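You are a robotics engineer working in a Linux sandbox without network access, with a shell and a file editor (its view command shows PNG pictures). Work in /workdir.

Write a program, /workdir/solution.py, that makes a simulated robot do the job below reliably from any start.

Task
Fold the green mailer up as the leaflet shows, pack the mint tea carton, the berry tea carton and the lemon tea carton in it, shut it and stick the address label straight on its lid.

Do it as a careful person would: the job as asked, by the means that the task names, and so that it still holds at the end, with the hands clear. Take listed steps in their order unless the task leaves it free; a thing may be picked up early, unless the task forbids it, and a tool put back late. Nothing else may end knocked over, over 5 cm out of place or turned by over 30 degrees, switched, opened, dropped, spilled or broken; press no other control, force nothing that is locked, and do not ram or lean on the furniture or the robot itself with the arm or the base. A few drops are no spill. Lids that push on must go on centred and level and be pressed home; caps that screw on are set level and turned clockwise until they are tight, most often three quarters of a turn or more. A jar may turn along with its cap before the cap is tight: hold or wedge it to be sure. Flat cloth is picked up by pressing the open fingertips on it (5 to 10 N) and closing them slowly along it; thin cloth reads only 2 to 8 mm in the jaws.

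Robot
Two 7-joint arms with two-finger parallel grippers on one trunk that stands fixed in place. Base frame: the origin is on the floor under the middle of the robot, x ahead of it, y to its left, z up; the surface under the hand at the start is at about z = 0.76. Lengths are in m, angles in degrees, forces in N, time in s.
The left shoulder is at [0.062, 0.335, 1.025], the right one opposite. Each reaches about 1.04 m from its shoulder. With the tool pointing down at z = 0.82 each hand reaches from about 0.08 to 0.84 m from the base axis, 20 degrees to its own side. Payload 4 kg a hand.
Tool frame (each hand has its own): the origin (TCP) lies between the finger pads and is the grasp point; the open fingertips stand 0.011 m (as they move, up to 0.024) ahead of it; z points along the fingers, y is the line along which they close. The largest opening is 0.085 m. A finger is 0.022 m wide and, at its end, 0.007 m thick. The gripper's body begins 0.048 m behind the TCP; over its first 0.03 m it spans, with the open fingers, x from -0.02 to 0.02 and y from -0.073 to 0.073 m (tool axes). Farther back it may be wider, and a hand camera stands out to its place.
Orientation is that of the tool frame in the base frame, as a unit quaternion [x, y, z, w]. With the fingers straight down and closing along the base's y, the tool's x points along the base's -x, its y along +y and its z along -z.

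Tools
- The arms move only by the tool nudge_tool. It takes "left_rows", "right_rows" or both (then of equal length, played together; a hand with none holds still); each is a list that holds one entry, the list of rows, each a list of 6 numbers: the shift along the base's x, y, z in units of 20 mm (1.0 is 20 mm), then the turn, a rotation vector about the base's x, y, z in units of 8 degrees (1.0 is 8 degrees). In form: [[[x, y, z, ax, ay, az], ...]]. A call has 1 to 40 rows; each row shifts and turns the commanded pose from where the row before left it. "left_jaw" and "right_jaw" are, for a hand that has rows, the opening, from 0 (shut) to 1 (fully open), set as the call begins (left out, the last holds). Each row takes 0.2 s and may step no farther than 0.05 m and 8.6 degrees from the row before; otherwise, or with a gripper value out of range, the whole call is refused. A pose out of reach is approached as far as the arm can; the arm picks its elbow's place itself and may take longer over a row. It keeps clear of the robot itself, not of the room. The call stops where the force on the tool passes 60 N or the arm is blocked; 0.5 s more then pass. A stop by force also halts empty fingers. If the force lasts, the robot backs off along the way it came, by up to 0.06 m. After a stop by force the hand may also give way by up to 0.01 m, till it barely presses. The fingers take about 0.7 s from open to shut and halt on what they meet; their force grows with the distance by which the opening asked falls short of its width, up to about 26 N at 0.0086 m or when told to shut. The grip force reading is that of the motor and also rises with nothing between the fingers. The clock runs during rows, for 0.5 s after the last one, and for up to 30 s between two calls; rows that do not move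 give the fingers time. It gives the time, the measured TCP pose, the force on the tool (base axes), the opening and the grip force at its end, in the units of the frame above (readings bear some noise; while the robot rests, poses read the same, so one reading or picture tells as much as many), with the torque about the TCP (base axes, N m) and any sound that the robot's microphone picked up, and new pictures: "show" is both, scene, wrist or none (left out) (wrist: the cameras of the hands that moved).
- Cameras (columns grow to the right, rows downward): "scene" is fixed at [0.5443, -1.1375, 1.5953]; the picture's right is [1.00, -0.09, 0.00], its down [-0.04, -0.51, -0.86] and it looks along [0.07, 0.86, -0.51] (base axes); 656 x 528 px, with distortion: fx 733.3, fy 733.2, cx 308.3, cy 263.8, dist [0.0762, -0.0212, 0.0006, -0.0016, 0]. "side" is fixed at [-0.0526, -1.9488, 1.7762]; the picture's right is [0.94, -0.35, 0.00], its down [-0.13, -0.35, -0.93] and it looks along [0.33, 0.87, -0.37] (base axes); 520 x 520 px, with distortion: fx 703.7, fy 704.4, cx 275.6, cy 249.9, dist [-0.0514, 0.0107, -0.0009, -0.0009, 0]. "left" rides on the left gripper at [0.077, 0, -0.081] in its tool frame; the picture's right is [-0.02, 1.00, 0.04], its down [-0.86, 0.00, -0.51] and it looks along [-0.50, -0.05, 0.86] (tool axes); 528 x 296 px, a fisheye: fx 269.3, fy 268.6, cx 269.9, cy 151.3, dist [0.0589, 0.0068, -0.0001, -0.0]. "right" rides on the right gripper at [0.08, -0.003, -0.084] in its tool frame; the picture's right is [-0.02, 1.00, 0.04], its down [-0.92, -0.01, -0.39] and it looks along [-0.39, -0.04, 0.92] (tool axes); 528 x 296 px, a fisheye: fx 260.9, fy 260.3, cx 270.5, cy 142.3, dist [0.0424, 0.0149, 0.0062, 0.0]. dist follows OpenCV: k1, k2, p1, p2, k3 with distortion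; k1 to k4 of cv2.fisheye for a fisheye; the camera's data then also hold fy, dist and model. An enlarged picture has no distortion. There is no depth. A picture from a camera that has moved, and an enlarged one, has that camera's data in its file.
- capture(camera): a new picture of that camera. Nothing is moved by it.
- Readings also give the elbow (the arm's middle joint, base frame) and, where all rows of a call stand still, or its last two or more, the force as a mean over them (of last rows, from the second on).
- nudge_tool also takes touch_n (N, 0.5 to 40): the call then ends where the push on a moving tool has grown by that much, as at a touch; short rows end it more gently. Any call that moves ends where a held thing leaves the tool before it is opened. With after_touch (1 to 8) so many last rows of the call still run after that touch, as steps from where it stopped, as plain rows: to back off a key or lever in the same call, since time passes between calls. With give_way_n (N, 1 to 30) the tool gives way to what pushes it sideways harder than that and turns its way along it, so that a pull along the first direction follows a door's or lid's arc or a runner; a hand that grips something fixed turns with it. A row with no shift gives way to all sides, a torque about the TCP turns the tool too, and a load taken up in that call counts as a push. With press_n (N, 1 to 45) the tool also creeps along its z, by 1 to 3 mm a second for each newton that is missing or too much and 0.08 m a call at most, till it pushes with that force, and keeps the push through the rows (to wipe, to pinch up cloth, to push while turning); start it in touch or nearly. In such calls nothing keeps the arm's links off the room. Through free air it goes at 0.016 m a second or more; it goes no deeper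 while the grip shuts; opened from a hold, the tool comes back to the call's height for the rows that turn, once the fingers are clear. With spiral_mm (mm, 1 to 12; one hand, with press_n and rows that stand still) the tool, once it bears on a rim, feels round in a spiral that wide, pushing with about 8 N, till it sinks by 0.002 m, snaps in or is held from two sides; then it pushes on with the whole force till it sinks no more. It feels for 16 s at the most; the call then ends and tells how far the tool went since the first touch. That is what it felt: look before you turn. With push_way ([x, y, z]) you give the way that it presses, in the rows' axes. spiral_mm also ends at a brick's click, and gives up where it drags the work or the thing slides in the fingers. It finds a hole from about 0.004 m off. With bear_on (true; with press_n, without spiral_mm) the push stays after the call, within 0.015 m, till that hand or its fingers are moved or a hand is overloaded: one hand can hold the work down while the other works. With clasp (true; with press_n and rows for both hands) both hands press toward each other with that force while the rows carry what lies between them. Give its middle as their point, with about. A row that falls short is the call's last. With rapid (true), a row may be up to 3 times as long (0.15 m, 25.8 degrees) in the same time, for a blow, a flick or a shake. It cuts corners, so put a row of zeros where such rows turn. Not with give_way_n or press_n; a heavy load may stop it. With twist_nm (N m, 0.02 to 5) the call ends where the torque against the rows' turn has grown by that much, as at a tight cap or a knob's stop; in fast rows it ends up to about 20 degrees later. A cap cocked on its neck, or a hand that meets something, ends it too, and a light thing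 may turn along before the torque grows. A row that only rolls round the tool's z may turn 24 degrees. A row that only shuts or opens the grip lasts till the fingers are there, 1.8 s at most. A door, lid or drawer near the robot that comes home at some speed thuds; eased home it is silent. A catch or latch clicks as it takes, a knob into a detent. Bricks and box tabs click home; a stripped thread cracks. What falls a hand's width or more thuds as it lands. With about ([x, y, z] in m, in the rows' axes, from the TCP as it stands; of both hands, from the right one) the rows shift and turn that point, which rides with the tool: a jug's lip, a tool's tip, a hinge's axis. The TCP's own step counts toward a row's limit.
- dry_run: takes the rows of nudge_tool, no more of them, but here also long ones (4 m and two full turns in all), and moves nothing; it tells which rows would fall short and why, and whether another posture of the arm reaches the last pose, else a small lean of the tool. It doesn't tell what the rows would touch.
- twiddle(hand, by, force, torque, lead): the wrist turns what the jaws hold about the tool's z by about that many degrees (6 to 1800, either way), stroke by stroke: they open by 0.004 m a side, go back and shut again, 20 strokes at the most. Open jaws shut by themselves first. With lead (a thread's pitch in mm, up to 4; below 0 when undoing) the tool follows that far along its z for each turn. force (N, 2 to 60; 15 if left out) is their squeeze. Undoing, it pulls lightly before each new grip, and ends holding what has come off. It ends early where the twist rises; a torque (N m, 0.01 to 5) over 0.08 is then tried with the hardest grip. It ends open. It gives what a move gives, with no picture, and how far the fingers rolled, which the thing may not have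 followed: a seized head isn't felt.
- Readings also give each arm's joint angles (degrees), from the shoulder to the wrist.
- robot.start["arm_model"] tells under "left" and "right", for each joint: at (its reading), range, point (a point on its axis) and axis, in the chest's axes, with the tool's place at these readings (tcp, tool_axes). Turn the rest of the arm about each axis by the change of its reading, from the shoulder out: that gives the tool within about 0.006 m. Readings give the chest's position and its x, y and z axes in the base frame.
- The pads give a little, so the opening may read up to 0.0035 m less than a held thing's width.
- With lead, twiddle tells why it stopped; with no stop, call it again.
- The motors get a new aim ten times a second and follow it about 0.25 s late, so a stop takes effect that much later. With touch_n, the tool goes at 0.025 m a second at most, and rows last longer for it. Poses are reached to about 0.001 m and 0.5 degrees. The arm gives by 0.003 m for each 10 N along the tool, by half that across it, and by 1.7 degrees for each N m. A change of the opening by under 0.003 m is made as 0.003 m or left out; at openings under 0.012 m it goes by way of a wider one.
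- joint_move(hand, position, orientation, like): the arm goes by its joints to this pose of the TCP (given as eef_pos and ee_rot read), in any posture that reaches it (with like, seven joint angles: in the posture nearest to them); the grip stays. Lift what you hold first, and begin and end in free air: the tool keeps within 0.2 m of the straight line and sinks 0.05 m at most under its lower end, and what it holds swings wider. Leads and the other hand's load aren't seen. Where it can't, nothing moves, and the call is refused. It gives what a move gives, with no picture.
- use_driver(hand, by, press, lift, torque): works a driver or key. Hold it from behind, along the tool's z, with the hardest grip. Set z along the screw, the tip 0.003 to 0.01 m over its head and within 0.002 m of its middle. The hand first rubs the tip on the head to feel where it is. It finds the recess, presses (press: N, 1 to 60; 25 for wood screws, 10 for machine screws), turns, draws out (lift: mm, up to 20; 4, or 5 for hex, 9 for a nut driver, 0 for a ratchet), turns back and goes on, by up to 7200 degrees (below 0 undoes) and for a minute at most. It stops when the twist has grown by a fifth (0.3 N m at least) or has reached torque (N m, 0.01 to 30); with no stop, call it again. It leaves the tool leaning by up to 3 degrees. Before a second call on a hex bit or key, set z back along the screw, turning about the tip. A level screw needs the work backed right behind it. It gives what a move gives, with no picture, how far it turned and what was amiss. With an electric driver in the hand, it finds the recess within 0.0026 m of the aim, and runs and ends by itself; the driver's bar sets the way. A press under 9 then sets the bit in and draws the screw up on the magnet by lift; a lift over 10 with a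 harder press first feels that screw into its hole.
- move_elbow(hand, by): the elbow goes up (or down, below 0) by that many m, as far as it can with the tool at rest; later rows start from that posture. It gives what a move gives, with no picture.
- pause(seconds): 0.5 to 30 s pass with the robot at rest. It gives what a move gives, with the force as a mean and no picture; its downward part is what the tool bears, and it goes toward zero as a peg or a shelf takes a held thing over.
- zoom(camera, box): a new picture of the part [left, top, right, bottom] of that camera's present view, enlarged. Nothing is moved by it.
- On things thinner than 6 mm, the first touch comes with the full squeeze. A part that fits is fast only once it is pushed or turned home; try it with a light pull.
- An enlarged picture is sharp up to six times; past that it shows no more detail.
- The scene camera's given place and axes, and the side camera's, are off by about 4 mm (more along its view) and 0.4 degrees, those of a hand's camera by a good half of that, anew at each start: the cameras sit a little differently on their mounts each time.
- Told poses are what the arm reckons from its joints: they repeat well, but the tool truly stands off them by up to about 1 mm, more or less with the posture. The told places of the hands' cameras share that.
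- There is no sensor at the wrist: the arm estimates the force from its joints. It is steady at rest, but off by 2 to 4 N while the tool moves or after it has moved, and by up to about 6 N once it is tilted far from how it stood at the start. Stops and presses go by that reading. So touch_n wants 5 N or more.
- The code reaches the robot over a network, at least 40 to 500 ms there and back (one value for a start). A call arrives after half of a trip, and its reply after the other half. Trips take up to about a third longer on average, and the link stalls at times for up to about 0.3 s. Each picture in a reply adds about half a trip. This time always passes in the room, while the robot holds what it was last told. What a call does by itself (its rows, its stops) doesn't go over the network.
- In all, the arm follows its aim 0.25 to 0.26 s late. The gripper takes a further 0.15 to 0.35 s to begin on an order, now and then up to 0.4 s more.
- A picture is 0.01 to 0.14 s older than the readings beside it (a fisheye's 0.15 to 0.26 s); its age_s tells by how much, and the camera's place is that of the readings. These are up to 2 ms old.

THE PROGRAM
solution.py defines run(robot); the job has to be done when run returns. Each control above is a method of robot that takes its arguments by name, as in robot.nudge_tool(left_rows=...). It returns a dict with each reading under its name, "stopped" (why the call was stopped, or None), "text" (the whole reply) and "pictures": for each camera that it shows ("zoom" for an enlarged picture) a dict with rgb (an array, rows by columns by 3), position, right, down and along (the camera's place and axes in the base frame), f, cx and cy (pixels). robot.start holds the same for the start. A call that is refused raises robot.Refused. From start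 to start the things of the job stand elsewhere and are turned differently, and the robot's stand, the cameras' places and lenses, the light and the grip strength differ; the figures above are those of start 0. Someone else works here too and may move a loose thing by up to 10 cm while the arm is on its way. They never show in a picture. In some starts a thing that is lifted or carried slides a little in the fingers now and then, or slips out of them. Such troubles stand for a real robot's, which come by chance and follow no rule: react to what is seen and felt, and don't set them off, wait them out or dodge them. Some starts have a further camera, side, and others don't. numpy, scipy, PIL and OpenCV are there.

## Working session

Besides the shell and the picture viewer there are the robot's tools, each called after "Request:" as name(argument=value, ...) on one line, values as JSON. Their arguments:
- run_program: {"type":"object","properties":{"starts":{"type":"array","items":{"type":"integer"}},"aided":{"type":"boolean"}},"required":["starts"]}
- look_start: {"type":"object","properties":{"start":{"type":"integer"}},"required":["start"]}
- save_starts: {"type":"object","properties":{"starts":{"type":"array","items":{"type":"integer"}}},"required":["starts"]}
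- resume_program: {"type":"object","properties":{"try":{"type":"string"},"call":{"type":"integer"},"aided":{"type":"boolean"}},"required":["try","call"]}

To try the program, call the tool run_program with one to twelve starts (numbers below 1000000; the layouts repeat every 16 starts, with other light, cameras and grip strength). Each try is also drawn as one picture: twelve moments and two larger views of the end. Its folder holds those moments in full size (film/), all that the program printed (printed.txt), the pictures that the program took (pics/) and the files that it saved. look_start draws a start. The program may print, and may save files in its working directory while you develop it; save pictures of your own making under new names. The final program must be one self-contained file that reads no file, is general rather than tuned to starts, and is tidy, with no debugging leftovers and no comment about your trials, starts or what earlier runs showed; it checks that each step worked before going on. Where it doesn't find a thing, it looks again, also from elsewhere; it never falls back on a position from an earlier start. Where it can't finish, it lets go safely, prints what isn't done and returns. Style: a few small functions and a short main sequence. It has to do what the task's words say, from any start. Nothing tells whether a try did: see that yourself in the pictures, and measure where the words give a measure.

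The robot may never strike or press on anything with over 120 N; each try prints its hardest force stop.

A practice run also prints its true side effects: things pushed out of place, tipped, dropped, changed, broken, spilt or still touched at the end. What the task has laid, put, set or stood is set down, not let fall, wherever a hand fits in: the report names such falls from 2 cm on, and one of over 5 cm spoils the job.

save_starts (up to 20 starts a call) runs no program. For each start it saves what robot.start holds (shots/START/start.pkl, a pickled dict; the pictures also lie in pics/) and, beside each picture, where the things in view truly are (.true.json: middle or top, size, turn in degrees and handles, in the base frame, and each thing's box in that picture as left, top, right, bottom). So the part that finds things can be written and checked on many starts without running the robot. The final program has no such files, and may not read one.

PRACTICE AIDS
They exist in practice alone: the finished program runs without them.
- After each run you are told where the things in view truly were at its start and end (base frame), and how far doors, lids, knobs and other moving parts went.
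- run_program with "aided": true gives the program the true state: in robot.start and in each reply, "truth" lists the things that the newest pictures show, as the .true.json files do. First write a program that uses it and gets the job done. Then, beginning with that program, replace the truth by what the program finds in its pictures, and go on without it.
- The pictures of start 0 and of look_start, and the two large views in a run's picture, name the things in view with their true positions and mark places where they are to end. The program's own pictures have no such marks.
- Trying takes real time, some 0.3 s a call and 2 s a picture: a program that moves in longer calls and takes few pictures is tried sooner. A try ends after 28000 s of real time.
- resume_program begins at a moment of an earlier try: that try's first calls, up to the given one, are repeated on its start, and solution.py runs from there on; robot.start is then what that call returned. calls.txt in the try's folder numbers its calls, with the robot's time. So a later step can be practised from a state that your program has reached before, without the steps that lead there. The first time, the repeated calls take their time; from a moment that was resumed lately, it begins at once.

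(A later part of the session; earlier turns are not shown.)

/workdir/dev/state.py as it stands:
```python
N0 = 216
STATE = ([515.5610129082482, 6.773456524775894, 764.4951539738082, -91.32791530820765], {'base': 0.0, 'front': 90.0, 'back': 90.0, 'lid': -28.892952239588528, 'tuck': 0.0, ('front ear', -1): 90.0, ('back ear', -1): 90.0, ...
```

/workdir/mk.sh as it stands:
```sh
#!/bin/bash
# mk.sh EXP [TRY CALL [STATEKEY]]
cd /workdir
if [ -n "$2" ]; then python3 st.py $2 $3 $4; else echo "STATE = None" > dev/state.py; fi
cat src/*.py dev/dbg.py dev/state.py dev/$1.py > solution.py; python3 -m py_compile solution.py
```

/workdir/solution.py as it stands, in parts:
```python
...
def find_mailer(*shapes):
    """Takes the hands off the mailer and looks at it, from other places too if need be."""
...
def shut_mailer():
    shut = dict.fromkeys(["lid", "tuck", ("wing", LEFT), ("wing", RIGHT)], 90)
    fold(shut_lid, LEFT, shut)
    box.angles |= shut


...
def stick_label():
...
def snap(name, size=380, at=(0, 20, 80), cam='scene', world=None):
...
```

```bash
cd /workdir && cut -c1-210 runs/068_start10012/log.txt
```

```text
#220 [0] see mailer q=0.94 [515.8   6.6 764.5 -91.3] err [-0.6 -1.2  0.5 -0.3] tilt 0 lid=-29 | 
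#223 [1] see mint te q=1.00 [-371.9 -123.6   25.2   13. ] err [-2.  -1.1  1.6 -0.3] tilt 0 size 83x50 [72.2 40. ]
#226 [2] see mint te q=1.00 [-372.2 -125.5   24.2   13. ] err [-1.3  0.7  0.7 -0.3] tilt 0 size 83x50 [72.3 39.6]
#228 down 17.0 l F(1,0,0) e(0,0,0) w57.6 box(1,1,2,0,t0) B=89 F=89 lid=-27 
#230 grasped 49.1 18.9 l F(0,0,-1) e(-0,-0,-1) w49.0 box(1,1,2,0,t0) B=89 F=89 lid=-27 
   ! 232 nudge_tool ['stopped in row 18 (left hand): the held thing left the tool; the commanded pose is now the measured one']
   RETRY pack_carton something slipped out of the fingers
#237 [3] see mint te q=0.00 [-302.7  116.5   25.   -48.7] err [119.   53.5   9.5  37. ] tilt 0 size 83x50 [71. 40.]
#237 [4] see mint te q=0.68 [-239.5    1.8   24.8   95. ] err [-0.2 -0.9  9.3  0.7] tilt 0 size 83x50 [79.2 48.8]
#240 [5] see mint te q=1.00 [-240.2    5.7   23.7   93.8] err [ 3.8 -0.5  8.1 -0.4] tilt 0 size 83x50 [69.8 38.3]
#242 down 24.2 l F(1,-1,6) e(0,0,2) w55.4 box(1,1,2,0,t0)  
#244 grasped 47.5 21.8 l F(0,-1,2) e(-0,0,-1) w47.5 box(1,1,2,0,t0)  
#247 [6] see mailer q=0.98 [515.2   4.7 764.5 -91.1] err [ 1.3 -1.8  0.5 -0.1] tilt 0 lid=-28 | 
#248 beside l F(1,1,-1) e(0,1,0) w47.5 box(-1,2,2,0,t0)  
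#252 set [-0.1  8.  24.3] l F(0,1,0) e(0,0,0) w47.5 box(-1,2,2,0,t0) B=89 F=89 
#257 [7] see mint te q=1.00 [ -0.5  10.2  20.  -90. ] err [ 1.6 -0.1  1.5 -0.1] tilt 0 size 83x50 [72.1 38.6]
#260 [8] see berry t q=1.00 [-381.7  -52.6   25.2    9.1] err [ 1.7  0.6  1.7 -0. ] tilt 0 size 83x50 [72.7 40. ]
#263 [9] see berry t q=1.00 [-382.1  -53.6   24.2    8.9] err [ 1.1 -0.3  0.7 -0.2] tilt 0 size 83x50 [72.3 39.6]
#265 down 17.2 l F(2,-1,0) e(0,0,0) w57.2 box(-1,2,2,0,t0) B=89 F=89 lid=-27 
#267 grasped 49.2 17.9 l F(2,-0,1) e(-0,0,1) w47.9 box(-1,2,2,0,t0) B=89 F=89 lid=-27 
DROPPED berry -36 mint  [  1.  10.  19. -90.] t0 berry [-41.   2.  38. -92.] t22 lemon [-433.   36.   24. -152.] t0
   RETRY pack_carton dropped
#279 [10] see berry t q=0.00 [-563.8  143.1   25.   -48.9] err [-121.6 -525.8  -12.5   43. ] tilt 22 size 83x50 [71. 40.]
#279 [11] see berry t q=0.29 [-378.7 -110.8   25.4  -62.7] err [ 126.  -332.4  -12.1   29.2] tilt 22 size 83x50 [84.3 48.6]
#282 [12] see berry t q=0.00 [-170.1  162.6   25.   -48.9] err [-154.3 -133.   -12.5   43. ] tilt 22 size 83x50 [71. 40.]
#282 [13] see berry t q=0.38 [-387.4  -78.    25.1  -78.6] err [  93.4 -342.2  -12.4   13.3] tilt 22 size 83x50 [81.8 48.6]
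#285 [14] see berry t q=0.94 [-44.4   4.1  25.2  87.7] err [ -0.1  -2.  -12.3  -0.4] tilt 22 size 83x50 [73.  39.2]
#288 [15] see berry t q=0.85 [-44.7   0.3  36.6  87.8] err [ 3.7 -2.3 -0.9 -0.3] tilt 22 size 83x50 [70.3 35.6]
#291 shuffled [-6.7 11.9 57.6] l F(0,-2,3) e(-0,0,0) w0.0 box(-0,2,2,0,t0) B=89 F=89 lid=-27 
   room mint  [  1.  11.  19. -90.] t0 berry [-23.   9.  35. -85.] t0 lemon [-434.   36.   24. -152.] t0
#295 [16] see berry t q=1.00 [-22.7   7.5  37.  -85.2] err [ 2.9  0.5  2.5 -0.3] tilt 0 size 83x50 [71.6 39.3]
#298 [17] see lemon t q=1.00 [-431.8   36.9   25.3   28. ] err [-1.6  1.7  1.8 -0.1] tilt 0 size 83x50 [73.7 40.6]
#301 [18] see lemon t q=0.81 [-432.7   37.3   24.2   28. ] err [-1.1  0.9  0.7 -0.1] tilt 0 size 83x50 [72.4 39.6]
#303 down 17.3 l F(1,-0,1) e(0,0,0) w57.2 box(-0,2,2,0,t0) F=89 lid=-27 
#305 grasped 49.2 18.8 l F(0,-0,-0) e(0,-1,-0) w49.0 box(-0,2,2,0,t0) F=89 lid=-27 
DROPPED lemon -70 mint  [  1.  11.  19. -90.] t0 berry [-48.   7.  53. -86.] t90 lemon [-64.   3.  53.  94.] t90
   RETRY pack_carton dropped
#317 [19] see lemon t q=0.50 [-273.8   31.1   25.     1.4] err [ 41.3 207.  -27.5  87.3] tilt 90 size 83x50 [70.7 40.9]
#317 [20] see lemon t q=0.33 [-299.6   89.7   25.9    3.9] err [101.7 228.6 -26.7  89.8] tilt 90 size 83x50 [85.2 52.9]
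#320 [21] see lemon t q=0.29 [-160.9  -14.4   25.1  -40.3] err [-12.1  97.7 -27.4  45.6] tilt 90 size 83x50 [70.9 41.4]
#320 [22] see lemon t q=0.46 [-179.    74.    25.7  -11.8] err [ 77.4 109.4 -26.8  74.1] tilt 90 size 83x50 [84.5 53.3]
#323 [23] see lemon t q=0.48 [ -1.7 -80.   24.8  28.1] err [-88.8 -56.5 -27.7 -66. ] tilt 90 size 83x50 [69.9 40.3]
#323 [24] see lemon t q=0.13 [-64.1  12.9  25.   68.6] err [  8.3  -0.9 -27.5 -25.5] tilt 90 size 83x50 [80.7 48.9]
#326 [25] see lemon t q=0.29 [ 48.6 -61.5  25.   49.5] err [ -73.9 -108.   -27.5  -44.6] tilt 90 size 83x50 [70.7 40.1]
#326 [26] see lemon t q=0.09 [-66.6  10.4  25.1 122.1] err [  5.9   1.8 -27.4  28. ] tilt 90 size 83x50 [81.2 49.2]
#329 [27] see lemon t q=0.44 [-352.   185.8   25.4   -1.7] err [201.3 274.  -27.1  84.3] tilt 90 size 83x50 [72.2 43.7]
#329 [28] see lemon t q=0.19 [-430.3  225.3   25.3   17.4] err [246.2 349.3 -27.2 -76.7] tilt 90 size 83x50 [82.3 49.6]
#332 [29] see lemon t q=0.39 [-328.  -159.3   24.8   57.2] err [-144.7  274.7  -27.7  -36.8] tilt 90 size 83x50 [69.2 39.3]
#332 [30] see lemon t q=0.38 [-340.6   78.3   25.6   49.4] err [ 93.2 270.3 -26.9 -44.7] tilt 90 size 83x50 [84.2 51.6]
   RETRY pick_carton the lemon tea carton was not found
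#335 [31] see lemon t q=0.31 [-390.   272.5   25.1    0. ] err [290.4 305.7 -27.4  86. ] tilt 90 size 83x50 [71.1 40.6]
#335 [32] see lemon t q=0.54 [-292.3   88.    25.6   -0.1] err [ 99.5 221.4 -27.   85.8] tilt 90 size 83x50 [82.2 54.6]
#338 [33] see lemon t q=0.27 [-164.7  -17.1   25.   -28.8] err [-14.5 101.7 -27.5  57.2] tilt 90 size 83x50 [70.8 39.5]
#338 [34] see lemon t q=0.15 [-175.8   75.8   25.1   49.2] err [ 79.  106.1 -27.4 -44.9] tilt 90 size 83x50 [79.2 52.7]
#341 [35] see lemon t q=0.48 [ -2.  -81.5  24.8  29.9] err [-90.3 -56.  -27.7 -64.2] tilt 90 size 83x50 [70.6 39. ]
#341 [36] see lemon t q=0.08 [-63.4  12.9  24.9 120.8] err [  8.2  -1.6 -27.6  26.8] tilt 90 size 83x50 [80.6 48.7]
#344 [37] see lemon t q=0.06 [-56.  -26.8  25.   39.1] err [-31.9  -6.1 -27.5 -55. ] tilt 90 size 83x50 [71. 40.]
#344 [38] see lemon t q=0.07 [-67.8  11.5  25.1 121.5] err [  7.2   3.  -27.4  27.4] tilt 90 size 83x50 [81.2 49.6]
#347 [39] see lemon t q=0.40 [-355.   184.1   25.6    7.9] err [199.8 277.1 -26.9 -86.2] tilt 90 size 83x50 [72.  46.6]
#347 [40] see lemon t q=0.38 [-431.6  230.    25.3  -29.7] err [251.1 350.3 -27.3  56.3] tilt 90 size 83x50 [81.9 49.3]
#350 [41] see lemon t q=0.51 [-334.2 -167.9   25.1   60. ] err [-152.8  281.4  -27.4  -34. ] tilt 90 size 83x50 [71.8 40.3]
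#353 [42] see lemon t q=0.29 [-274.4 -192.1   24.    12.8] err [-181.2  223.6  -28.5  -81.3] tilt 90 size 83x50 [71.3 38.2]
#353 [43] see lemon t q=0.20 [-312.3 -170.6   24.1   33.9] err [-157.1  259.8  -28.4  -60.2] tilt 90 size 83x50 [81.  50.1]
   RETRY pick_carton the lemon tea carton was not found
#356 [44] see lemon t q=0.27 [-390.1  271.7   25.     1. ] err [289.7 305.9 -27.5  86.9] tilt 90 size 83x50 [71.4 40. ]
#356 [45] see lemon t q=0.42 [-338.7   89.9   25.1    1.7] err [104.7 267.6 -27.4  87.6] tilt 90 size 83x50 [81.5 48.3]
#359 [46] see lemon t q=0.23 [-163.8  -16.3   25.   -31.5] err [-13.7 100.7 -27.5  54.4] tilt 90 size 83x50 [70.9 40.6]
#359 [47] see lemon t q=0.34 [-189.5   75.2   25.1  -11.7] err [ 79.4 119.8 -27.4  74.2] tilt 90 size 83x50 [79.9 52.6]
#362 [48] see lemon t q=0.33 [  54.2 -102.4   25.1   38.5] err [-115.2 -110.6  -27.4  -55.6] tilt 90 size 83x50 [71.2 39.8]
#362 [49] see lemon t q=0.09 [-61.1  10.8  24.9 124.6] err [  5.9  -3.7 -27.6  30.5] tilt 90 size 83x50 [80.1 49. ]
#365 [50] see lemon t q=0.12 [-43.2 -12.6  25.   41.7] err [-18.7 -19.8 -27.6 -52.4] tilt 90 size 83x50 [70.6 39.9]
#365 [51] see lemon t q=0.11 [-65.8   4.7  25.  121.6] err [  0.2   1.5 -27.5  27.6] tilt 90 size 83x50 [80.9 49.4]
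#368 [52] see lemon t q=0.33 [-353.   184.3   25.5    1.7] err [199.8 275.2 -27.   87.6] tilt 90 size 83x50 [72.9 44.6]
#368 [53] see lemon t q=0.39 [-426.9  221.7   25.   -26.2] err [242.4 346.2 -27.5  59.7] tilt 90 size 83x50 [82.1 46.5]
#371 [54] see lemon t q=0.47 [-330.8 -168.    25.    59.7] err [-153.2  278.1  -27.5  -34.4] tilt 90 size 83x50 [70.9 40.1]
#371 [55] see lemon t q=0.32 [-346.    88.4   25.5   33.3] err [103.7 274.9 -27.  -60.8] tilt 90 size 83x50 [83.5 48.8]
   RETRY pick_carton the lemon tea carton was not found
   RETRY pack_carton the lemon tea carton was not found
#374 [56] see lemon t q=0.38 [-336.7  289.6   25.   -88.8] err [303.7 251.4 -27.5  -2.8] tilt 90 size 83x50 [70.7 40.7]
#374 [57] see lemon t q=0.48 [-336.6   91.4   25.4   -0.1] err [106.  265.4 -27.1  85.8] tilt 90 size 83x50 [84.  47.9]
#377 [58] see lemon t q=0.33 [-165.7  -20.1   25.   -23.2] err [-17.4 102.9 -27.5  62.7] tilt 90 size 83x50 [71.  39.1]
#377 [59] see lemon t q=0.31 [-193.1   76.9   25.4  -27.3] err [ 81.4 123.3 -27.2  58.6] tilt 90 size 83x50 [83.3 49.9]
#380 [60] see lemon t q=0.00 [ -5.1  58.7  25.  131.1] err [ 49.8 -62.9 -27.5  37. ] tilt 90 size 83x50 [71. 40.]
#380 [61] see lemon t q=0.15 [-64.   12.7  24.9  60.9] err [  8.1  -0.9 -27.6 -33.1] tilt 90 size 83x50 [79.7 48.6]
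#383 [62] see lemon t q=0.28 [ -2.  -57.8  25.   41.4] err [-66.6 -57.7 -27.5 -52.7] tilt 90 size 83x50 [70.9 40.1]
#383 [63] see lemon t q=0.23 [-68.4  13.5  25.  122.1] err [  9.2   3.4 -27.5  28.1] tilt 90 size 83x50 [79.6 49.2]
#386 [64] see lemon t q=0.47 [-325.9   -6.4   25.   -63.2] err [  7.7 261.7 -27.5  22.7] tilt 90 size 83x50 [71.4 40. ]
#386 [65] see lemon t q=0.43 [-434.7  223.1   25.5   -9.6] err [244.4 353.9 -27.   76.3] tilt 90 size 83x50 [85.  48.3]
#389 [66] see lemon t q=0.39 [-327.8 -159.7   25.1   55.8] err [-145.1  274.5  -27.4  -38.3] tilt 90 size 83x50 [71.7 40.4]
#389 [67] see lemon t q=0.35 [-346.9   80.8   24.9    3. ] err [ 96.1 276.4 -27.6  88.9] tilt 90 size 83x50 [81.4 45.7]
   RETRY pick_carton the lemon tea carton was not found
#392 [68] see lemon t q=0.38 [-336.   290.    25.1  -88.5] err [304.  250.6 -27.4  -2.6] tilt 90 size 83x50 [71.3 40.1]
#392 [69] see lemon t q=0.27 [-332.3   87.8   25.3   13.6] err [102.1 261.4 -27.2 -80.5] tilt 90 size 83x50 [82.7 49.3]
#395 [70] see lemon t q=0.29 [-160.8  -16.3   25.   -41.3] err [-13.9  97.7 -27.5  44.6] tilt 90 size 83x50 [71.  40.4]
#395 [71] see lemon t q=0.50 [-188.7   91.2   25.6   12.2] err [ 95.2 117.9 -26.9 -81.9] tilt 90 size 83x50 [80.8 55.7]
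#398 [72] see lemon t q=0.24 [  55.9 -101.2   25.1   38.1] err [-114.  -112.4  -27.4  -56. ] tilt 90 size 83x50 [71.3 39.8]
#398 [73] see lemon t q=0.10 [-63.8  11.9  24.8  67.3] err [  7.3  -1.  -27.7 -26.8] tilt 90 size 83x50 [79.4 48.4]
#401 [74] see lemon t q=0.06 [ 53.7 -73.4  25.    2.1] err [ -86.2 -112.2  -27.5   88. ] tilt 90 size 83x50 [70.9 39.8]
#401 [75] see lemon t q=0.21 [-67.7  13.7  25.  123.1] err [  9.4   2.7 -27.5  29. ] tilt 90 size 83x50 [79.8 49.2]
#404 [76] see lemon t q=0.42 [-352.4  181.3   25.2    9.4] err [196.8 274.7 -27.3 -84.7] tilt 90 size 83x50 [72.  41.6]
#404 [77] see lemon t q=0.42 [-435.2  230.2   25.3  -27.5] err [251.4 353.9 -27.2  58.5] tilt 90 size 83x50 [81.  51.8]
#407 [78] see lemon t q=0.44 [-404.9 -195.7   25.     5.4] err [-175.5  354.   -27.5  -88.7] tilt 90 size 83x50 [70.3 40.8]
#407 [79] see lemon t q=0.44 [-350.3   82.2   24.     2.3] err [ 97.8 279.7 -28.5  88.2] tilt 90 size 83x50 [73.5 44.6]
   RETRY pick_carton the lemon tea carton was not found
#410 [80] see lemon t q=0.38 [-336.7  289.3   25.   -89.9] err [303.4 251.4 -27.5  -4. ] tilt 90 size 83x50 [70.7 40.7]
#410 [81] see lemon t q=0.52 [-290.3   88.2   26.5    2.7] err [ 99.6 219.4 -26.   88.6] tilt 90 size 83x50 [89.5 54.3]
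#413 [82] see lemon t q=0.27 [-162.7  -13.4   25.   -42.1] err [-10.9  99.3 -27.5  43.9] tilt 90 size 83x50 [70.8 39.7]
#413 [83] see lemon t q=0.25 [-195.4   76.2   25.4  -24. ] err [ 80.8 125.6 -27.1  61.9] tilt 90 size 83x50 [82.  52.6]
#416 [84] see lemon t q=0.29 [ -6.9 -67.3  25.   48.6] err [-75.8 -52.2 -27.5 -45.5] tilt 90 size 83x50 [70.5 40. ]
#416 [85] see lemon t q=0.10 [-62.9  10.3  25.  121.2] err [  5.6  -1.9 -27.5  27.1] tilt 90 size 83x50 [81.5 48.7]
#419 [86] see lemon t q=0.36 [ 39.2 -59.8  25.   48. ] err [-71.6 -98.7 -27.5 -46.1] tilt 90 size 83x50 [70.6 40. ]
#419 [87] see lemon t q=0.11 [-67.2   6.8  25.1 121.4] err [  2.4   2.6 -27.4  27.3] tilt 90 size 83x50 [81.  49.8]
#422 [88] see lemon t q=0.44 [-326.6   -6.2   25.   -62.1] err [  8.  262.4 -27.5  23.8] tilt 90 size 83x50 [71.4 39.7]
#422 [89] see lemon t q=0.41 [-431.7  224.6   26.   -36.8] err [245.7 350.7 -26.5  49.1] tilt 90 size 83x50 [84.9 54.7]
#425 [90] see lemon t q=0.43 [-332.4 -173.3   25.1  -84.1] err [-158.3  280.   -27.4    1.8] tilt 90 size 83x50 [71.8 39.9]
#425 [91] see lemon t q=0.30 [-343.4   83.    25.     9.3] err [ 98.1 272.7 -27.5 -84.8] tilt 90 size 83x50 [81.2 46.9]
   RETRY pick_carton the lemon tea carton was not found
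   RETRY pack_carton the lemon tea carton was not found
<run_path>.Unfinished: the lemon tea carton was not found ['run1391', 'main1447', 'pack_cartons1193', 'persist654', 'pack_carton1183', 'persist654', 'pick_carton1135', 'find_carton1112']
      all: F=89 lid=-27
RESULT mint  [  1.  11.  19. -90.] t0 berry [-48.   7.  53. -86.] t90 lemon [-64.   3.  53.  94.] t90 addre [327. -24.  76. -10.] t0 B=89 F=89 lid=-27
```

```bash
cd /workdir; grep -n "" runs/064_start10008/log.txt | sed -n '/tuck l F/,$p' | cut -c1-230 | head -50; cat st.py; cat dev/x1.py
```

```text
94:#302 tuck l F(2,4,6) e(1,1,3) w0.0   
95:#304 free l F(1,1,1) e(-1,-1,-2) w0.0   
96:#307 taken l F(1,-1,2) e(-0,0,-0) w2.9   
97:#312 taken r F(0,2,-0) e(-0,-1,-1) w2.9   
98:#314 elbows r F(-1,1,-1) e(0,-1,-1) w2.9   
99:#315 wings r F(2,1,-4) e(0,0,-1) w2.9   
100:#316 wings r F(4,1,-2) e(1,-1,1) w2.9    lj7=-169 rj7=-169
101:#318 free l F(2,-1,0) e(1,1,-1) w17.9    lj4=138 lj7=-175 rj7=-169
102:#320 astride l F(1,0,1) e(1,1,0) w49.9    rj7=-169
103:#322 free r F(0,-0,-0) e(0,-0,0) w17.9    rj4=138 rj7=-175
104:#325 pinned [83.6 13.7 71.8] r F(-1,2,28) e(0,0,0) w0.0   
105:#326 in l F(2,3,4) e(-0,2,0) w51.2   
106:#327 down l F(-1,1,5) e(-1,-0,0) w49.9   
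107:#328 pressed [ -0.5 -24.4  73.4] l F(1,4,15) e(0,0,0) w50.9   
108:#339 [33] see mailer q=0.60 [574.8  -1.  761.1 -90.7]  tuck=90 Lw=90 Rw=90 lid=90 | 
109:#339 [34] see mailer q=0.94 [574.8   0.7 761.1 -90.8]  tuck=47 Lw=69 Rw=69 lid=72 | 
110:#339 [35] see mailer q=0.43 [574.7  -1.3 761.1 -90.6]  tuck=45 Lw=48 Rw=48 lid=20 | 
111:#340 astride l F(1,1,0) e(-0,-1,1) w49.9   
112:#343 pinned [84.  13.4 71.8] r F(-1,3,28) e(0,0,0) w0.0   
113:#344 in l F(2,-0,4) e(1,1,-1) w49.9   
114:#345 down l F(2,2,4) e(0,1,-0) w49.9   
115:#346 pressed [  0.  -22.6  72.7] l F(2,4,13) e(0,0,0) w50.9   
116:#355 [36] see mailer q=0.61 [574.9  -0.6 761.1 -90.8]  lid=90 tuck=90 Lw=90 Rw=90 | 
117:#355 [37] see mailer q=0.94 [574.9   0.6 761.1 -90.8]  lid=72 tuck=47 Lw=79 Rw=80 | 
118:#355 [38] see mailer q=0.94 [574.9   0.5 761.1 -90.9]  lid=72 tuck=47 Lw=69 Rw=69 | 
119:#356 astride l F(0,1,3) e(0,-0,-1) w49.9   
120:#359 pinned [83.8 13.1 72. ] r F(-2,3,28) e(0,0,0) w0.0   
121:#360 in l F(2,-0,3) e(0,0,0) w49.9   
122:#361 down l F(0,0,5) e(1,0,-0) w49.9   
123:#362 pressed [ -0.  -22.8  72.7] l F(2,4,13) e(0,0,0) w50.9   
124:#371 [39] see mailer q=0.68 [574.8   0.1 761.1 -90.9]  lid=90 tuck=90 Lw=90 Rw=90 | 
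125:#371 [40] see mailer q=0.96 [574.7   0.9 761.1 -91. ]  lid=72 tuck=47 Lw=85 Rw=85 | 
126:#371 [41] see mailer q=0.95 [574.8   1.  761.1 -91. ]  lid=72 tuck=47 Lw=79 Rw=80 | 
127:#372 astride l F(-1,1,2) e(-0,0,0) w49.9   
128:#375 pinned [83.4 14.2 72.2] r F(0,1,29) e(0,0,0) w0.0   
129:#376 in l F(1,-0,2) e(0,2,0) w49.9   
130:#377 down l F(1,1,4) e(-0,-1,-0) w49.9   
131:#378 pressed [ -0.4 -23.4  72.5] l F(4,3,14) e(0,0,0) w50.9   
132:#387 [42] see mailer q=0.60 [574.5  -0.9 761.1 -90.9]  lid=90 tuck=90 Lw=90 Rw=90 | 
133:#387 [43] see mailer q=0.96 [574.6   0.7 761.1 -91. ]  lid=74 tuck=47 Lw=87 Rw=87 | 
134:#387 [44] see mailer q=0.95 [574.6   0.6 761.1 -91. ]  lid=74 tuck=47 Lw=85 Rw=85 | 
135:RESULT Stopped because a crease sprang back. Not done: shut mailer, stick label
import sys,pickle
S=pickle.load(open(f'/workdir/runs/{sys.argv[1]}/states.pkl','rb')); n=int(sys.argv[2])
k=max([k for k in S if k<=n] or [min(S)]) if len(sys.argv)<4 else int(sys.argv[3])
open('/workdir/dev/state.py','w').write(f'N0 = {n}\nSTATE = {S[k]!r}\n'); print('state',k,'for call',n)
def main():
    import builtins
    global print
    print = lambda *a, **k: builtins.print(*a, **k) if k else log('RESULT', *a)
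    real_run(spy)
```

```bash
cd /workdir && cat dev/regcarton.py && timeout 560 python3 dev/regcarton.py "[('> 1.15 *','> 1.15 *'),('> 1.15 *','> 0 *')]" | cut -c1-900
```

```text
exec(open('/workdir/dev/seen.py').read())
import os,sys,re
from multiprocessing import Pool
src=open('/workdir/src/40_vision.py').read(); src=src[src.index('def framed'):src.index('class Camera')]
V=[]
for a,b in eval(sys.argv[1]):
    assert a in src; exec(src.replace(a,b)); V.append(CARTONS)
def job(run):
    out=[]; S=pickle.load(open(f'/workdir/runs/{run}/seen.pkl','rb')); Q={int(m[1]):float(m[2]) for m in re.finditer(r'\[(\d+)\] see .*? q=([\d.]+)',open(f'/workdir/runs/{run}/log.txt').read())}
    for i,s in enumerate(S):
        if 'carton' not in s[0]: continue
        name,views,faces,pose,T,ang=load(run,i); v=views[0]; n=name.split()[0]
        if name in T: t=T[name]; pose=placed(t['centre'][0]*1000,t['centre'][1]*1000,t['foot_top_z'][1]*1000,t['yaw'])
        elif Q[i]<=.5:
            j=next((j for j in range(i,len(S)) if S[j][0]==name and Q[j]>.8),None)
            if j is None: continue
            pose=S[j][3]
        px=v.pixels(block_faces(pose,80,48,0)[0])
        if px.min()<3 or px[:,0].max()>524 or px[:,1].max()>215: continue
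        m=next(S[j][3] for j in range(i,-1,-1) if S[j][0]=='mailer'); inside=np.abs(m-pose)[:2,3].max()<60
        h=v.pose[2,3]-pose[2,3]; r=[]
        for C in V:
            p,size,q=find_block(views,C[n],CARTON_PANEL,shift(9,-12,0)@pose,30 if inside else 270 if h>260 else 132,(2,3))
            r.append((q,np.linalg.norm((p-pose)[:2,3]),size[0]*0.68-T[name]['size'][1]*1000 if name in T and not inside and h<260 else np.nan))
        out.append((run[:3]+'s'+run[9:]+':%d'%i+n[0],r))
    _S.clear(); return out
runs=[os.path.basename(d) for d in sorted(glob.glob('/workdir/runs/0[5-9]*_start*')) if os.path.basename(d)>='052' and os.path.exists(d+'/seen.pkl')]
R=sum(Pool(2).map(job,runs),[]); print(len(R)); np.set_printoptions(precision=2)
for k in range(len(V)):
    A=np.array([r[k] for _,r in R]); print(k,'q',np.percentile(A[:,0],[1,5,25]),'err',np.percentile(A[:,1],[50,95,99]),'width',np.nanpercentile(A[:,2],[0,5,50,95,100]),[(n,round(r[k][0],2),round(r[k][1])) for n,r in R if r[k][0]<.6 or r[k][1]>6][:8])
587
0 q [0.   0.   0.85] err [  0.59 194.22 306.14] width [-1.72 -1.31 -0.47  0.34  2.57] [('062s4021:41l', np.float64(0.85), 6), ('063s9064:23m', np.float64(0.94), 13), ('064s10009:39l', np.float64(0.0), 256), ('064s10009:43l', np.float64(0.0), 92), ('064s10009:47l', np.float64(0.0), 255), ('064s10015:25b', np.float64(0.0), 156), ('066s10012:7m', np.float64(0.29), 144), ('066s10012:8b', np.float64(0.0), 42)]
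1 q [0.   0.03 0.85] err [  0.59 170.2  297.08] width [-1.75 -1.33 -0.47  0.34  2.57] [('062s4021:41l', np.float64(0.85), 6), ('063s9064:23m', np.float64(0.94), 13), ('064s10009:39l', np.float64(0.0), 256), ('064s10009:43l', np.float64(0.0), 92), ('064s10009:47l', np.float64(0.0), 255), ('064s10015:25b', np.float64(0.0), 156), ('066s10012:7m', np.float64(0.29), 144), ('066s10012:8b', np.float64(0.12), 12)]
```

```bash
cd /workdir && cat > dev/x21.py <<'EOF'
_lift = lift_lid
def lift_lid(hand):
    _lift(hand); snap('lifted')
def main():
    find_mailer()
    shut_mailer()
    stick_label()
EOF
./mk.sh x21 064_start10008 339 && tail -9 solution.py | cut -c1-600; sed -n 335,342p runs/064_start10008/calls.txt | cut -c1-150
```

```text
state 339 for call 339
N0 = 339
STATE = ([576.7926276075054, 0.6775340744967093, 761.0905585382276, -90.84787142202636], {'base': 0.0, 'front': 90.0, 'back': 90.0, 'lid': 71.5232686091496, 'tuck': 46.98208839025956, ('front ear', -1): 90.0, ('back ear', -1): 90.0, ('outer', -1): 90.0, ('top', -1): 90.0, ('inner', -1): 90.0, ('wing', -1): 68.99999999999285, ('front ear', 1): 90.0, ('back ear', 1): 90.0, ('outer', 1): 90.0, ('top', 1): 90.0, ('inner', 1): 90.0, ('wing', 1): 68.9999999999975}, {-1: ([1.774840011220247, -1.9633753700572225, -1.238335427412986, -0.1322644761420876, 0.4064452495420217, -0.002462754754317024], [0.9
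_lift = lift_lid
def lift_lid(hand):
    _lift(hand); snap('lifted')
def main():
    find_mailer()
    shut_mailer()
    stick_label()
335 835.3 s joint_move
336 838.3 s joint_move
337 839.4 s pause
338 839.5 s capture
339 839.6 s capture
340 844.0 s nudge_tool
341 847.6 s nudge_tool
342 848.4 s nudge_tool
```

Request:
resume_program(try="064_start10008", call=339, aided=true)

```text
start 10008: the program ran to its end; ended at 1014 s after 100 calls; force stops 0; side effects: none; picture: runs/069_start10008/film.png
truly, at the start (base frame, m): green mailer middle [0.482, 0.087, 0.763], turned -123.0 degrees; mint tea carton middle [0.355, 0.358, 0.779], turned 136.0 degrees; green mailer inside top [0.485, 0.085, 0.764], turned -123.0 degrees; berry tea carton middle [0.413, 0.391, 0.779], turned 123.0 degrees; lemon tea carton middle [0.5, 0.377, 0.779], turned 114.0 degrees; address label middle [0.445, -0.289, 0.837], turned -76.0 degrees; tea carton board middle [0.429, 0.377, 0.766], turned -75.0 degrees; water jug middle [0.613, 0.638, 0.866], turned 112.0 degrees; green mailer right back ear middle [0.496, -0.051, 0.763], turned to 0.0 degrees (shut 90.0, open 0.0); green mailer right wall top middle [0.396, -0.048, 0.763], turned to 0.0 degrees (shut 90.0, open 0.0); green mailer right outer wall middle [0.416, -0.016, 0.763], turned to -0.0 degrees (shut 90.0, open 0.0); green mailer left front ear middle [0.467, 0.225, 0.763], turned to -0.0 degrees (shut 90.0, open 0.0); green mailer right inner wall middle [0.376, -0.079, 0.763], turned to 0.0 degrees (shut 90.0, open 0.0); green mailer right lid wing middle [0.574, -0.093, 0.763], turned to 0.0 degrees (shut 90.0, open 0.0); green mailer left inner wall middle [0.588, 0.253, 0.763], turned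 to 0.0 degrees (shut 90.0, open 0.0); label feeder middle [0.491, -0.277, 0.799], turned -76.0 degrees
truly, at the end (base frame, m): green mailer middle [0.576, 0.002, 0.763], turned -91.0 degrees; mint tea carton middle [0.588, -0.001, 0.773], turned -1.0 degrees; green mailer inside top [0.58, 0.002, 0.764], turned -91.0 degrees; berry tea carton middle [0.588, -0.001, 0.792], turned -1.0 degrees; lemon tea carton middle [0.585, -0.001, 0.81], turned -1.0 degrees; address label middle [0.576, -0.019, 0.83], turned -94.0 degrees; green mailer right wall top middle [0.574, -0.084, 0.831], turned to 84.8 degrees (shut 90.0, open 0.0); green mailer left wall top middle [0.578, 0.087, 0.831], turned to 83.5 degrees (shut 90.0, open 0.0); green mailer right lid wing middle [0.576, -0.076, 0.803], turned to 88.1 degrees (shut 90.0, open 0.0); green mailer right outer wall middle [0.574, -0.087, 0.797], turned to 89.7 degrees (shut 90.0, open 0.0); green mailer left lid wing middle [0.579, 0.079, 0.804], turned to 89.1 degrees (shut 90.0, open 0.0); green mailer right inner wall middle [0.574, -0.08, 0.798], turned to 95.6 degrees (shut 90.0, open 0.0); green mailer left outer wall middle [0.578, 0.09, 0.797], turned to 89.6 degrees (shut 90.0, open 0.0); green mailer right front ear middle [0.543, -0.083, 0.796], turned to 89.5 degrees (shut 90.0, open 0.0); green mailer left front ear middle [0.547, 0.087, 0.796], turned to 89.5 degrees (shut 90.0, open 0.0); green mailer left inner wall middle [0.578, 0.083, 0.798], turned to 95.8 degrees (shut 90.0, open 0.0)
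truly, parts that move: green mailer right back ear turns from 90 (shut) to 0 (open) degrees: 0 at the start, -6.5 to 151.9 on the way, 89.5 at the end; green mailer right wall top turns from 90 (shut) to 0 (open) degrees: 0 at the start, 0 to 98.1 on the way, 84.8 at the end; green mailer right outer wall turns from 90 (shut) to 0 (open) degrees: -0 at the start, -0 to 90 on the way, 89.7 at the end; green mailer left front ear turns from 90 (shut) to 0 (open) degrees: -0 at the start, -13.1 to 150.5 on the way, 89.5 at the end; green mailer right inner wall turns from 90 (shut) to 0 (open) degrees: 0 at the start, 0 to 107.5 on the way, 95.6 at the end; green mailer right lid wing turns from 90 (shut) to 0 (open) degrees: 0 at the start, -0.9 to 91.4 on the way, 88.1 at the end; green mailer left inner wall turns from 90 (shut) to 0 (open) degrees: 0 at the start, 0 to 107.8 on the way, 95.8 at the end; green mailer left outer wall turns from 90 (shut) to 0 (open) degrees: -0 at the start, -0 to 90.3 on the way, 89.6 at the end
```

```bash
cd /workdir && cut -c1-220 runs/069_start10008/log.txt; ls runs/069_start10008
```

```text
#343 [0] see mailer q=0.96 [575.2   0.9 761.1 -91. ] err [ 1.1 -0.8  0.1 -0. ] tilt 0 lid=72 tuck=47 Lw=69 Rw=69 | Lw=89 Rw=88
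#346 pinned [83.9 12.8 71.9] r F(0,1,30) e(0,0,0) w0.0 box(-1,1,2,0,t0) B=91 F=91 lid=70 Rw=88 tuck=48 
#348 raised l F(1,-0,1) e(-1,-0,0) w0.0 box(-1,1,2,0,t0) B=90 F=91 lid=41 Rw=88 tuck=48 
      all: B=90 F=91 lid=41 Rw=88 tuck=48
#356 astride l F(-0,1,1) e(1,-0,-0) w49.9 box(-1,-1,2,0,t0) Lw=88 lid=41 Rw=88 tuck=48 
#359 pinned [83.4 13.6 72.4] r F(-0,2,29) e(0,0,0) w0.0 box(-1,-1,2,0,t0) B=90 Lw=88 lid=41 Rw=88 tuck=48 
#360 in l F(2,-2,2) e(0,-1,-0) w50.4 box(-1,-1,2,0,t0) F=91 Lw=89 lid=64 Rw=89 tuck=110 
#361 down l F(1,1,4) e(-0,0,1) w49.9 box(-1,-1,2,0,t0) F=90 lid=84 Rw=88 tuck=96 
#362 pressed [ -1.4 -23.6  66.2] l F(1,4,12) e(0,0,0) w50.9 box(-1,-1,2,0,t0) F=89 lid=92 Rw=88 tuck=88 
#371 [1] see mailer q=0.89 [574.7  -0.7 761.1 -90.9] err [ 2.7 -1.2  0.1  0.1] tilt 0 lid=86 tuck=83 Lw=90 Rw=90 | Lw=89 Rw=88
#371 [2] see mailer q=0.88 [574.7  -0.6 761.1 -90.9] err [ 2.7 -1.2  0.1  0.1] tilt 0 lid=86 tuck=82 Lw=79 Rw=79 | Lw=89 Rw=88
#371 [3] see mailer q=0.73 [574.9  -0.7 761.1 -91. ] err [ 2.7 -1.   0.1  0. ] tilt 0 lid=86 tuck=47 Lw=61 Rw=66 | Lw=89 Rw=88
#378 [4] see label f q=1.00 [280.9 -73.   61.4  13.3] err [  4.8   5.2 -13.5  -1.6] tilt 0 size 120x118 
#381 [5] see address q=0.96 [ 290.5 -125.3   75.    15.1] err [ 0.1 -0.4 -0.9  0.1] tilt 0 size 50x70 [50.2 70.3]
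#384 [6] see address q=0.98 [ 290.5 -125.3   75.    15.2] err [ 0.1 -0.3 -0.9  0.2] tilt 0 size 50x70 [50.2 70.4]
#385 pre r F(-1,1,-2) e(-1,0,0) w22.1 box(-3,1,2,-0,t0) F=89 Lw=89 lid=91 tuck=88 
#387 gripped r F(1,4,3) e(0,1,2) w0.3 box(-3,1,2,-0,t0) F=89 Lw=89 lid=91 tuck=88 
#388 peeled r F(0,1,-2) e(0,-0,-2) w0.3 box(-3,1,2,-0,t0) F=89 Lw=89 lid=91 tuck=88 
#391 [7] see mailer q=0.87 [574.4   3.  761.1 -91.2] err [-0.9 -1.7  0.1 -0.2] tilt 0  | F=89 Lw=89 lid=91 tuck=88
#392 shown r F(-0,3,-1) e(1,-0,-0) w0.3 box(1,2,2,0,t0) B=91 F=89 lid=91 Rw=88 tuck=88 
#395 [8] see address q=0.81 [15.8 -0.4 92.2  0.6] err [ -1.1  -1.4 -12.7   0.5] tilt 15 size 50x70 [-2.1 -2.   0.   0.5]
#396 laid r F(-1,2,-2) e(-0,0,0) w0.3 box(1,2,2,0,t0) B=91 F=89 lid=91 Rw=88 tuck=88 
#399 pressed l F(1,2,12) e(0,0,0) w0.0 box(1,2,2,0,t0) B=91 F=89 lid=92 Rw=88 tuck=88 
#400 out r F(0,1,-2) e(0,-1,1) w8.0 box(1,2,2,0,t0) B=91 Lw=89 lid=91 Rw=88 tuck=88  rj4=136
#435 [9] see mailer q=0.88 [574.8  -0.9 761.1 -90.9] err [ 3.  -1.2  0.1  0.1] tilt 0  | Lw=89 Rw=88
#438 [10] see address q=0.92 [20.1  1.2 69.9 -2.5] err [ 2.1 -0.2 -1.   0.6] tilt 3 size 50x70 [50.  70.1]
RESULT mint  [ 3. 12. 22. 90.] t0 berry [ 3. 12. 40. 90.] t0 lemon [ 3.  9. 58. 90.] t0 addre [21.  0. 71. -3.] t3 B=91 F=89 Lw=89 lid=92 Rw=88 tuck=88
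calls.txt
film
film.png
joints.txt
log.txt
pics
printed.txt
s352_lifted.png
seen.pkl
solution.py
states.pkl
```

View /workdir/runs/069_start10008/film.png

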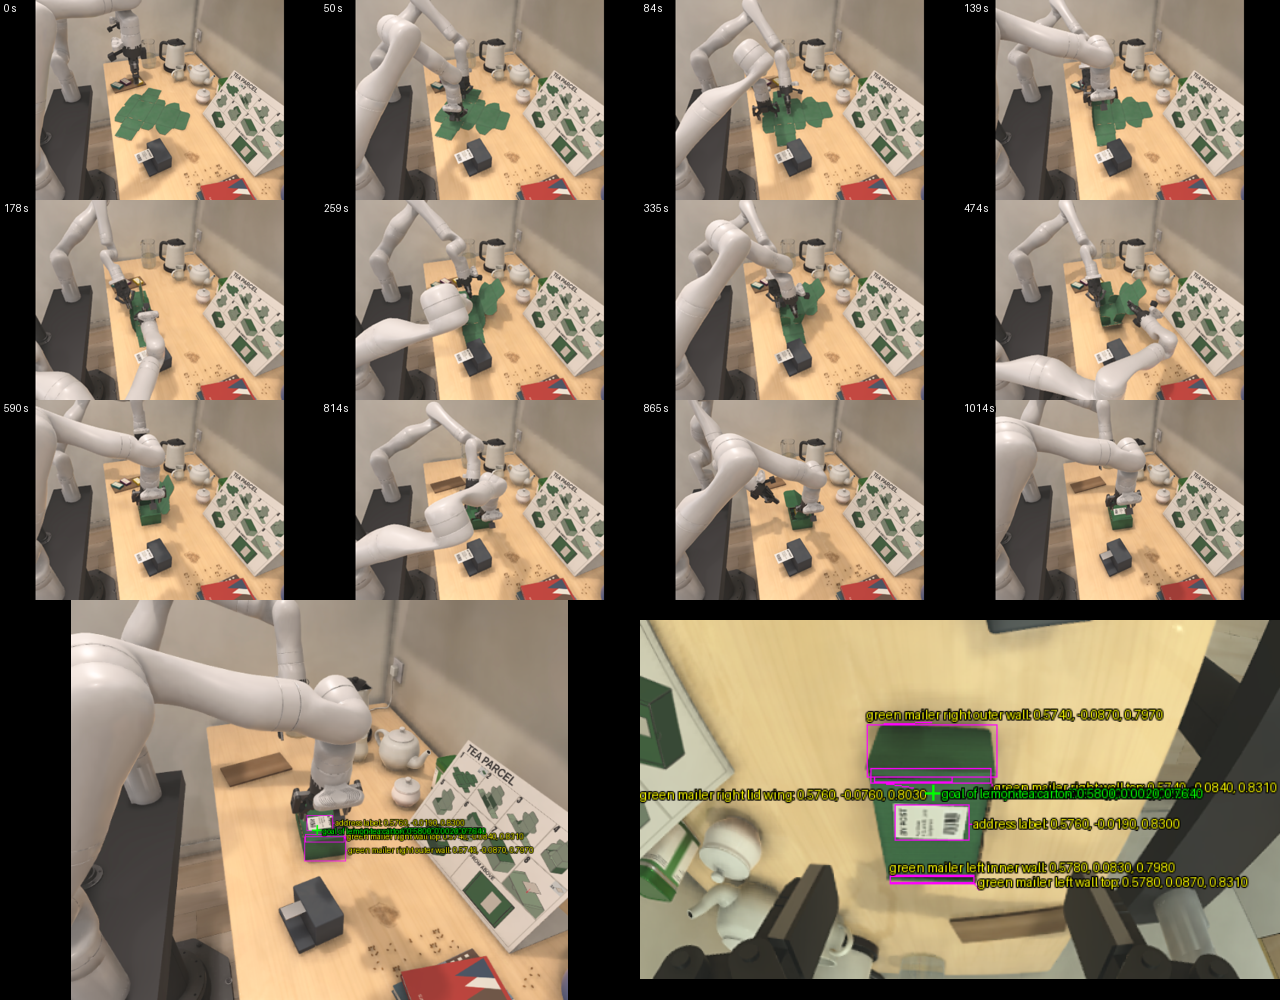

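```bash
cd /workdir; for d in runs/06[0-9]_*; do l=$(grep "see address" $d/log.txt | tail -1 | cut -c1-100); p=$(grep "see address" $d/log.txt | tail -3 | head -1 | sed 's/.*q=/q=/' | cut -c1-40); s=$(grep "see address" $d/log.txt | tail -2 | head -1 | sed 's/.*\[/[/' ); echo "$(basename $d) | $p | $s | $(echo $l | sed 's/.*q=/q=/' | cut -c1-36)"; done
```

```text
060_start22 |  |  | 
061_start1009 |  |  | 
061_start2003 |  |  | 
061_start3012 |  |  | 
061_start4005 |  |  | 
061_start5000 |  |  | 
061_start6010 |  |  | 
061_start7003 |  |  | 
061_start8013 |  |  | 
062_start1025 | q=0.94 [ 417.7 -172.2   75.1  -24.8]  [5 | [-1.  -2.4  0.9  0.6] | q=0.98 [20.5 2. 70.1 -0. ] [50.1 70.
062_start2019 | q=1.00 [272.1 -65.3  75.1 -19.9]  [50.3  | [-3.  -1.9  0.4  2.5] | q=0.99 [20.8 0.8 69.9 -1.2] [50.1 70
062_start3028 | q=0.67 [358.9 -84.9  75.   15.4]  [50.4  | [ 0.1 -2.3 -0.5  0.7] | q=1.00 [17.9 1.6 70. -1.2] [50.1 70.
062_start4021 |  |  | 
062_start5016 | q=0.70 [ 291.6 -128.7   75.    13.5]  [5 | [-2.5 -2.7 -1.1  1.3] | q=0.75 [25. 1.5 70. 2.6] [50.1 69.9]
062_start6026 | q=0.98 [340.3  -7.2  75.  -34.3]  [50.2  | [ 0.4 -0.3 -1.1  0.7] | q=0.98 [20.5 1.6 69.9 -0.6] [50.1 70
062_start7019 | q=0.99 [ 256.5 -183.6   75.    -1. ]  [5 | [-0.9 -1.3 -0.6  0.8] | q=0.96 [20.8 0.9 69.9 -0.5] [50.1 70
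062_start8029 | q=0.30 [ 397.    44.3   75.  -140.1]  [5 | [50. 70.] | q=0.32 [415.1 40.5 75. -49.7] [50. 7
063_start9005 | q=0.67 [388.  -74.9  75.   39.7]  [50.1  | [50.3 70.3] | q=0.77 [15. 1.9 93.8 2.2] [-1. -0.1 
063_start9013 | q=0.84 [265.6 -34.1  75.  -32.3]  [50.1  | [-1.2 -0.6  0.1  0.3] | q=1.00 [20.7 1. 69.9 -1.5] [50.1 70.
063_start9028 | q=0.99 [358.  -89.8  75.   16.1]  [50.4  | [ 1.1 -0.5 -1.   1.5] | q=1.00 [20.7 2.3 69.9 0.1] [50.1 70.
063_start9046 | q=0.90 [452.7 -28.4  75.   14.3]  [50.   | [ 1.9  3.3 -0.7 -0.2] | q=1.00 [21.7 2. 69.9 1.5] [50.1 70.1
063_start9064 | q=0.96 [ 294.3 -126.7   75.    14.7]  [5 | [50.1 70.1] | q=0.81 [16.4 0.8 92.9 -0.8] [-2. -0.
063_start9072 | q=0.95 [253.8 -35.1  75.1 -24. ]  [50.   | [-2.  -1.2  0.2 -0.1] | q=1.00 [20.4 0.9 70. -0.5] [50.2 70.
063_start9090 | q=1.00 [189.3 -10.   75.   -2.5]  [49.8  | [-1.2 -0.1 -1.1  0.6] | q=0.76 [20.4 0.8 70. -0.6] [50. 69.9
063_start9117 | q=0.69 [389.5 -75.2  75.   39.5]  [50.1  | [50.1 70.1] | q=0.83 [14.9 1.2 92.7 -0.1] [-1.4 -1
064_start10002 | q=1.00 [194.3  -5.8  75.1  -1.7]  [50.6  | [ 0.1  0.  -0.8 -0. ] | q=0.89 [19.4 -0.1 69.9 -2.8] [50. 70
064_start10006 | q=0.24 [ 493.2 -396.8   75.    75. ]  [4 | [50. 70.] | q=0.21 [ 430. -381.5 75. -89.3] [50.
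064_start10007 | q=0.91 [ 355.9 -107.1   75.   -10.9]  [5 | [-0.3  0.1 -0.6  0.4] | q=0.95 [18.9 0.8 69.9 0.3] [50.1 70.
064_start10008 |  |  | 
064_start10009 | q=1.00 [278.7 -39.9  75.1  -2. ]  [50.6  | [ 0.6 -0.4  0.5 -1.8] | q=0.99 [21.5 -0.4 70.1 0.6] [50.1 70
064_start10012 |  |  | 
064_start10013 | q=0.75 [385.9 -75.2  75.1  39.8]  [50.2  | [-1.3 -0.4 -0.7  2.5] | q=1.00 [19.3 0.9 70. -1.5] [50.1 70.
064_start10014 | q=1.00 [ 241.7 -144.9   75.1  -12.7]  [5 | [ 0.2 -1.   0.6  1. ] | q=1.00 [21.3 0.2 70. 0.6] [50.1 70.3
064_start10015 | q=0.79 [ 292.2 -121.7   75.   -17.1]  [5 | [-1.8  0.5 -0.8 -0.1] | q=0.83 [22.1 0.9 69.9 -1.8] [50.1 70
065_start10012 |  |  | 
066_start10012 |  |  | 
067_start10012 |  |  | 
068_start10012 |  |  | 
069_start10008 | q=0.98 [ 290.5 -125.3   75.    15.2] err | [-2.1 -2.   0.   0.5] | q=0.92 [20.1 1.2 69.9 -2.5] err [ 2.
```

```bash
cd /workdir && grep -n "" runs/064_start10013/log.txt | sed -n '/see lemon/,/pressed/p' | cut -c1-200 | head -40; ls runs/064_start10013/pics | tail -30 | tr '\n' ' '
```

```text
87:#282 [29] see lemon t q=1.00 [-407.5 -117.9   24.6  -35.7]  [67.5 38.7]
88:#285 [30] see lemon t q=1.00 [-407.5 -117.1   23.1  -36.7]  [66.7 36.4]
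89:#287 down 13.5 l F(-0,-1,2) e(0,0,0) w53.3   
90:#289 grasped 45.4 11.3 l F(0,0,5) e(0,1,1) w43.9   
91:#292 [31] see mailer q=0.92 [515.   -0.3 750.9 -90.8]  lid=-28 | 
92:#293 beside l F(-0,-0,-1) e(-1,-0,1) w43.9   
93:#297 set [ 0.   8.2 60.4] l F(1,-1,0) e(0,0,0) w43.9   
94:#302 [32] see lemon t q=1.00 [ 0.3  7.3 53.  89.5]  [66.4 36.3]
95:#308 [33] see mailer q=0.88 [516.3   1.2 750.9 -91.4]  lid=-28 | 
96:#311 taken r F(-1,-2,-3) e(-0,-0,-0) w2.9   
97:#312 lid r F(-2,-1,-4) e(-1,-0,1) w3.2   
98:#314 tuck l F(2,3,3) e(0,1,2) w0.0   
99:#316 free l F(0,0,-1) e(-1,-1,-2) w0.0   
100:#319 taken l F(1,-1,-1) e(0,-0,-1) w2.9   
101:#324 taken r F(1,-1,-3) e(-0,-0,0) w3.2   
102:#326 elbows r F(-1,-1,-2) e(0,0,-0) w2.9   
103:#327 wings r F(-0,0,-2) e(-0,-0,-0) w3.2   
104:#328 wings r F(1,-1,-2) e(-1,-0,0) w3.2    lj7=-170 rj7=-171
105:#330 free l F(2,-1,2) e(0,0,0) w18.0    lj4=138 lj7=-175 rj7=-170
106:#332 astride l F(-0,-2,-1) e(1,1,0) w50.0    rj7=-170
107:#334 free r F(-1,-2,-1) e(0,0,-0) w18.0    rj4=138 rj7=-175
108:#337 pinned [83.3 13.1 71.3] r F(-2,3,29) e(0,0,0) w0.0   
109:#338 in l F(1,3,1) e(-1,1,0) w50.8   
110:#339 down l F(-1,1,3) e(1,-1,-1) w50.4   
111:#340 pressed [  0.5 -26.   66.8] l F(3,4,13) e(0,0,0) w51.5   
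397_left.json 397_left.png 398_right.json 398_right.png 404_left.json 404_left.png 405_right.json 405_right.png 410_left.json 410_left.png 411_right.json 411_right.png 414_right.json 414_right.png 417_right.json 417_right.png 424_left.json 424_left.png 429_left.json 429_left.png 470_left.json 470_left.png 471_right.json 471_right.png 473_left.json 473_left.png 474_right.json 474_right.png 475_zoom.json 475_zoom.png 
```

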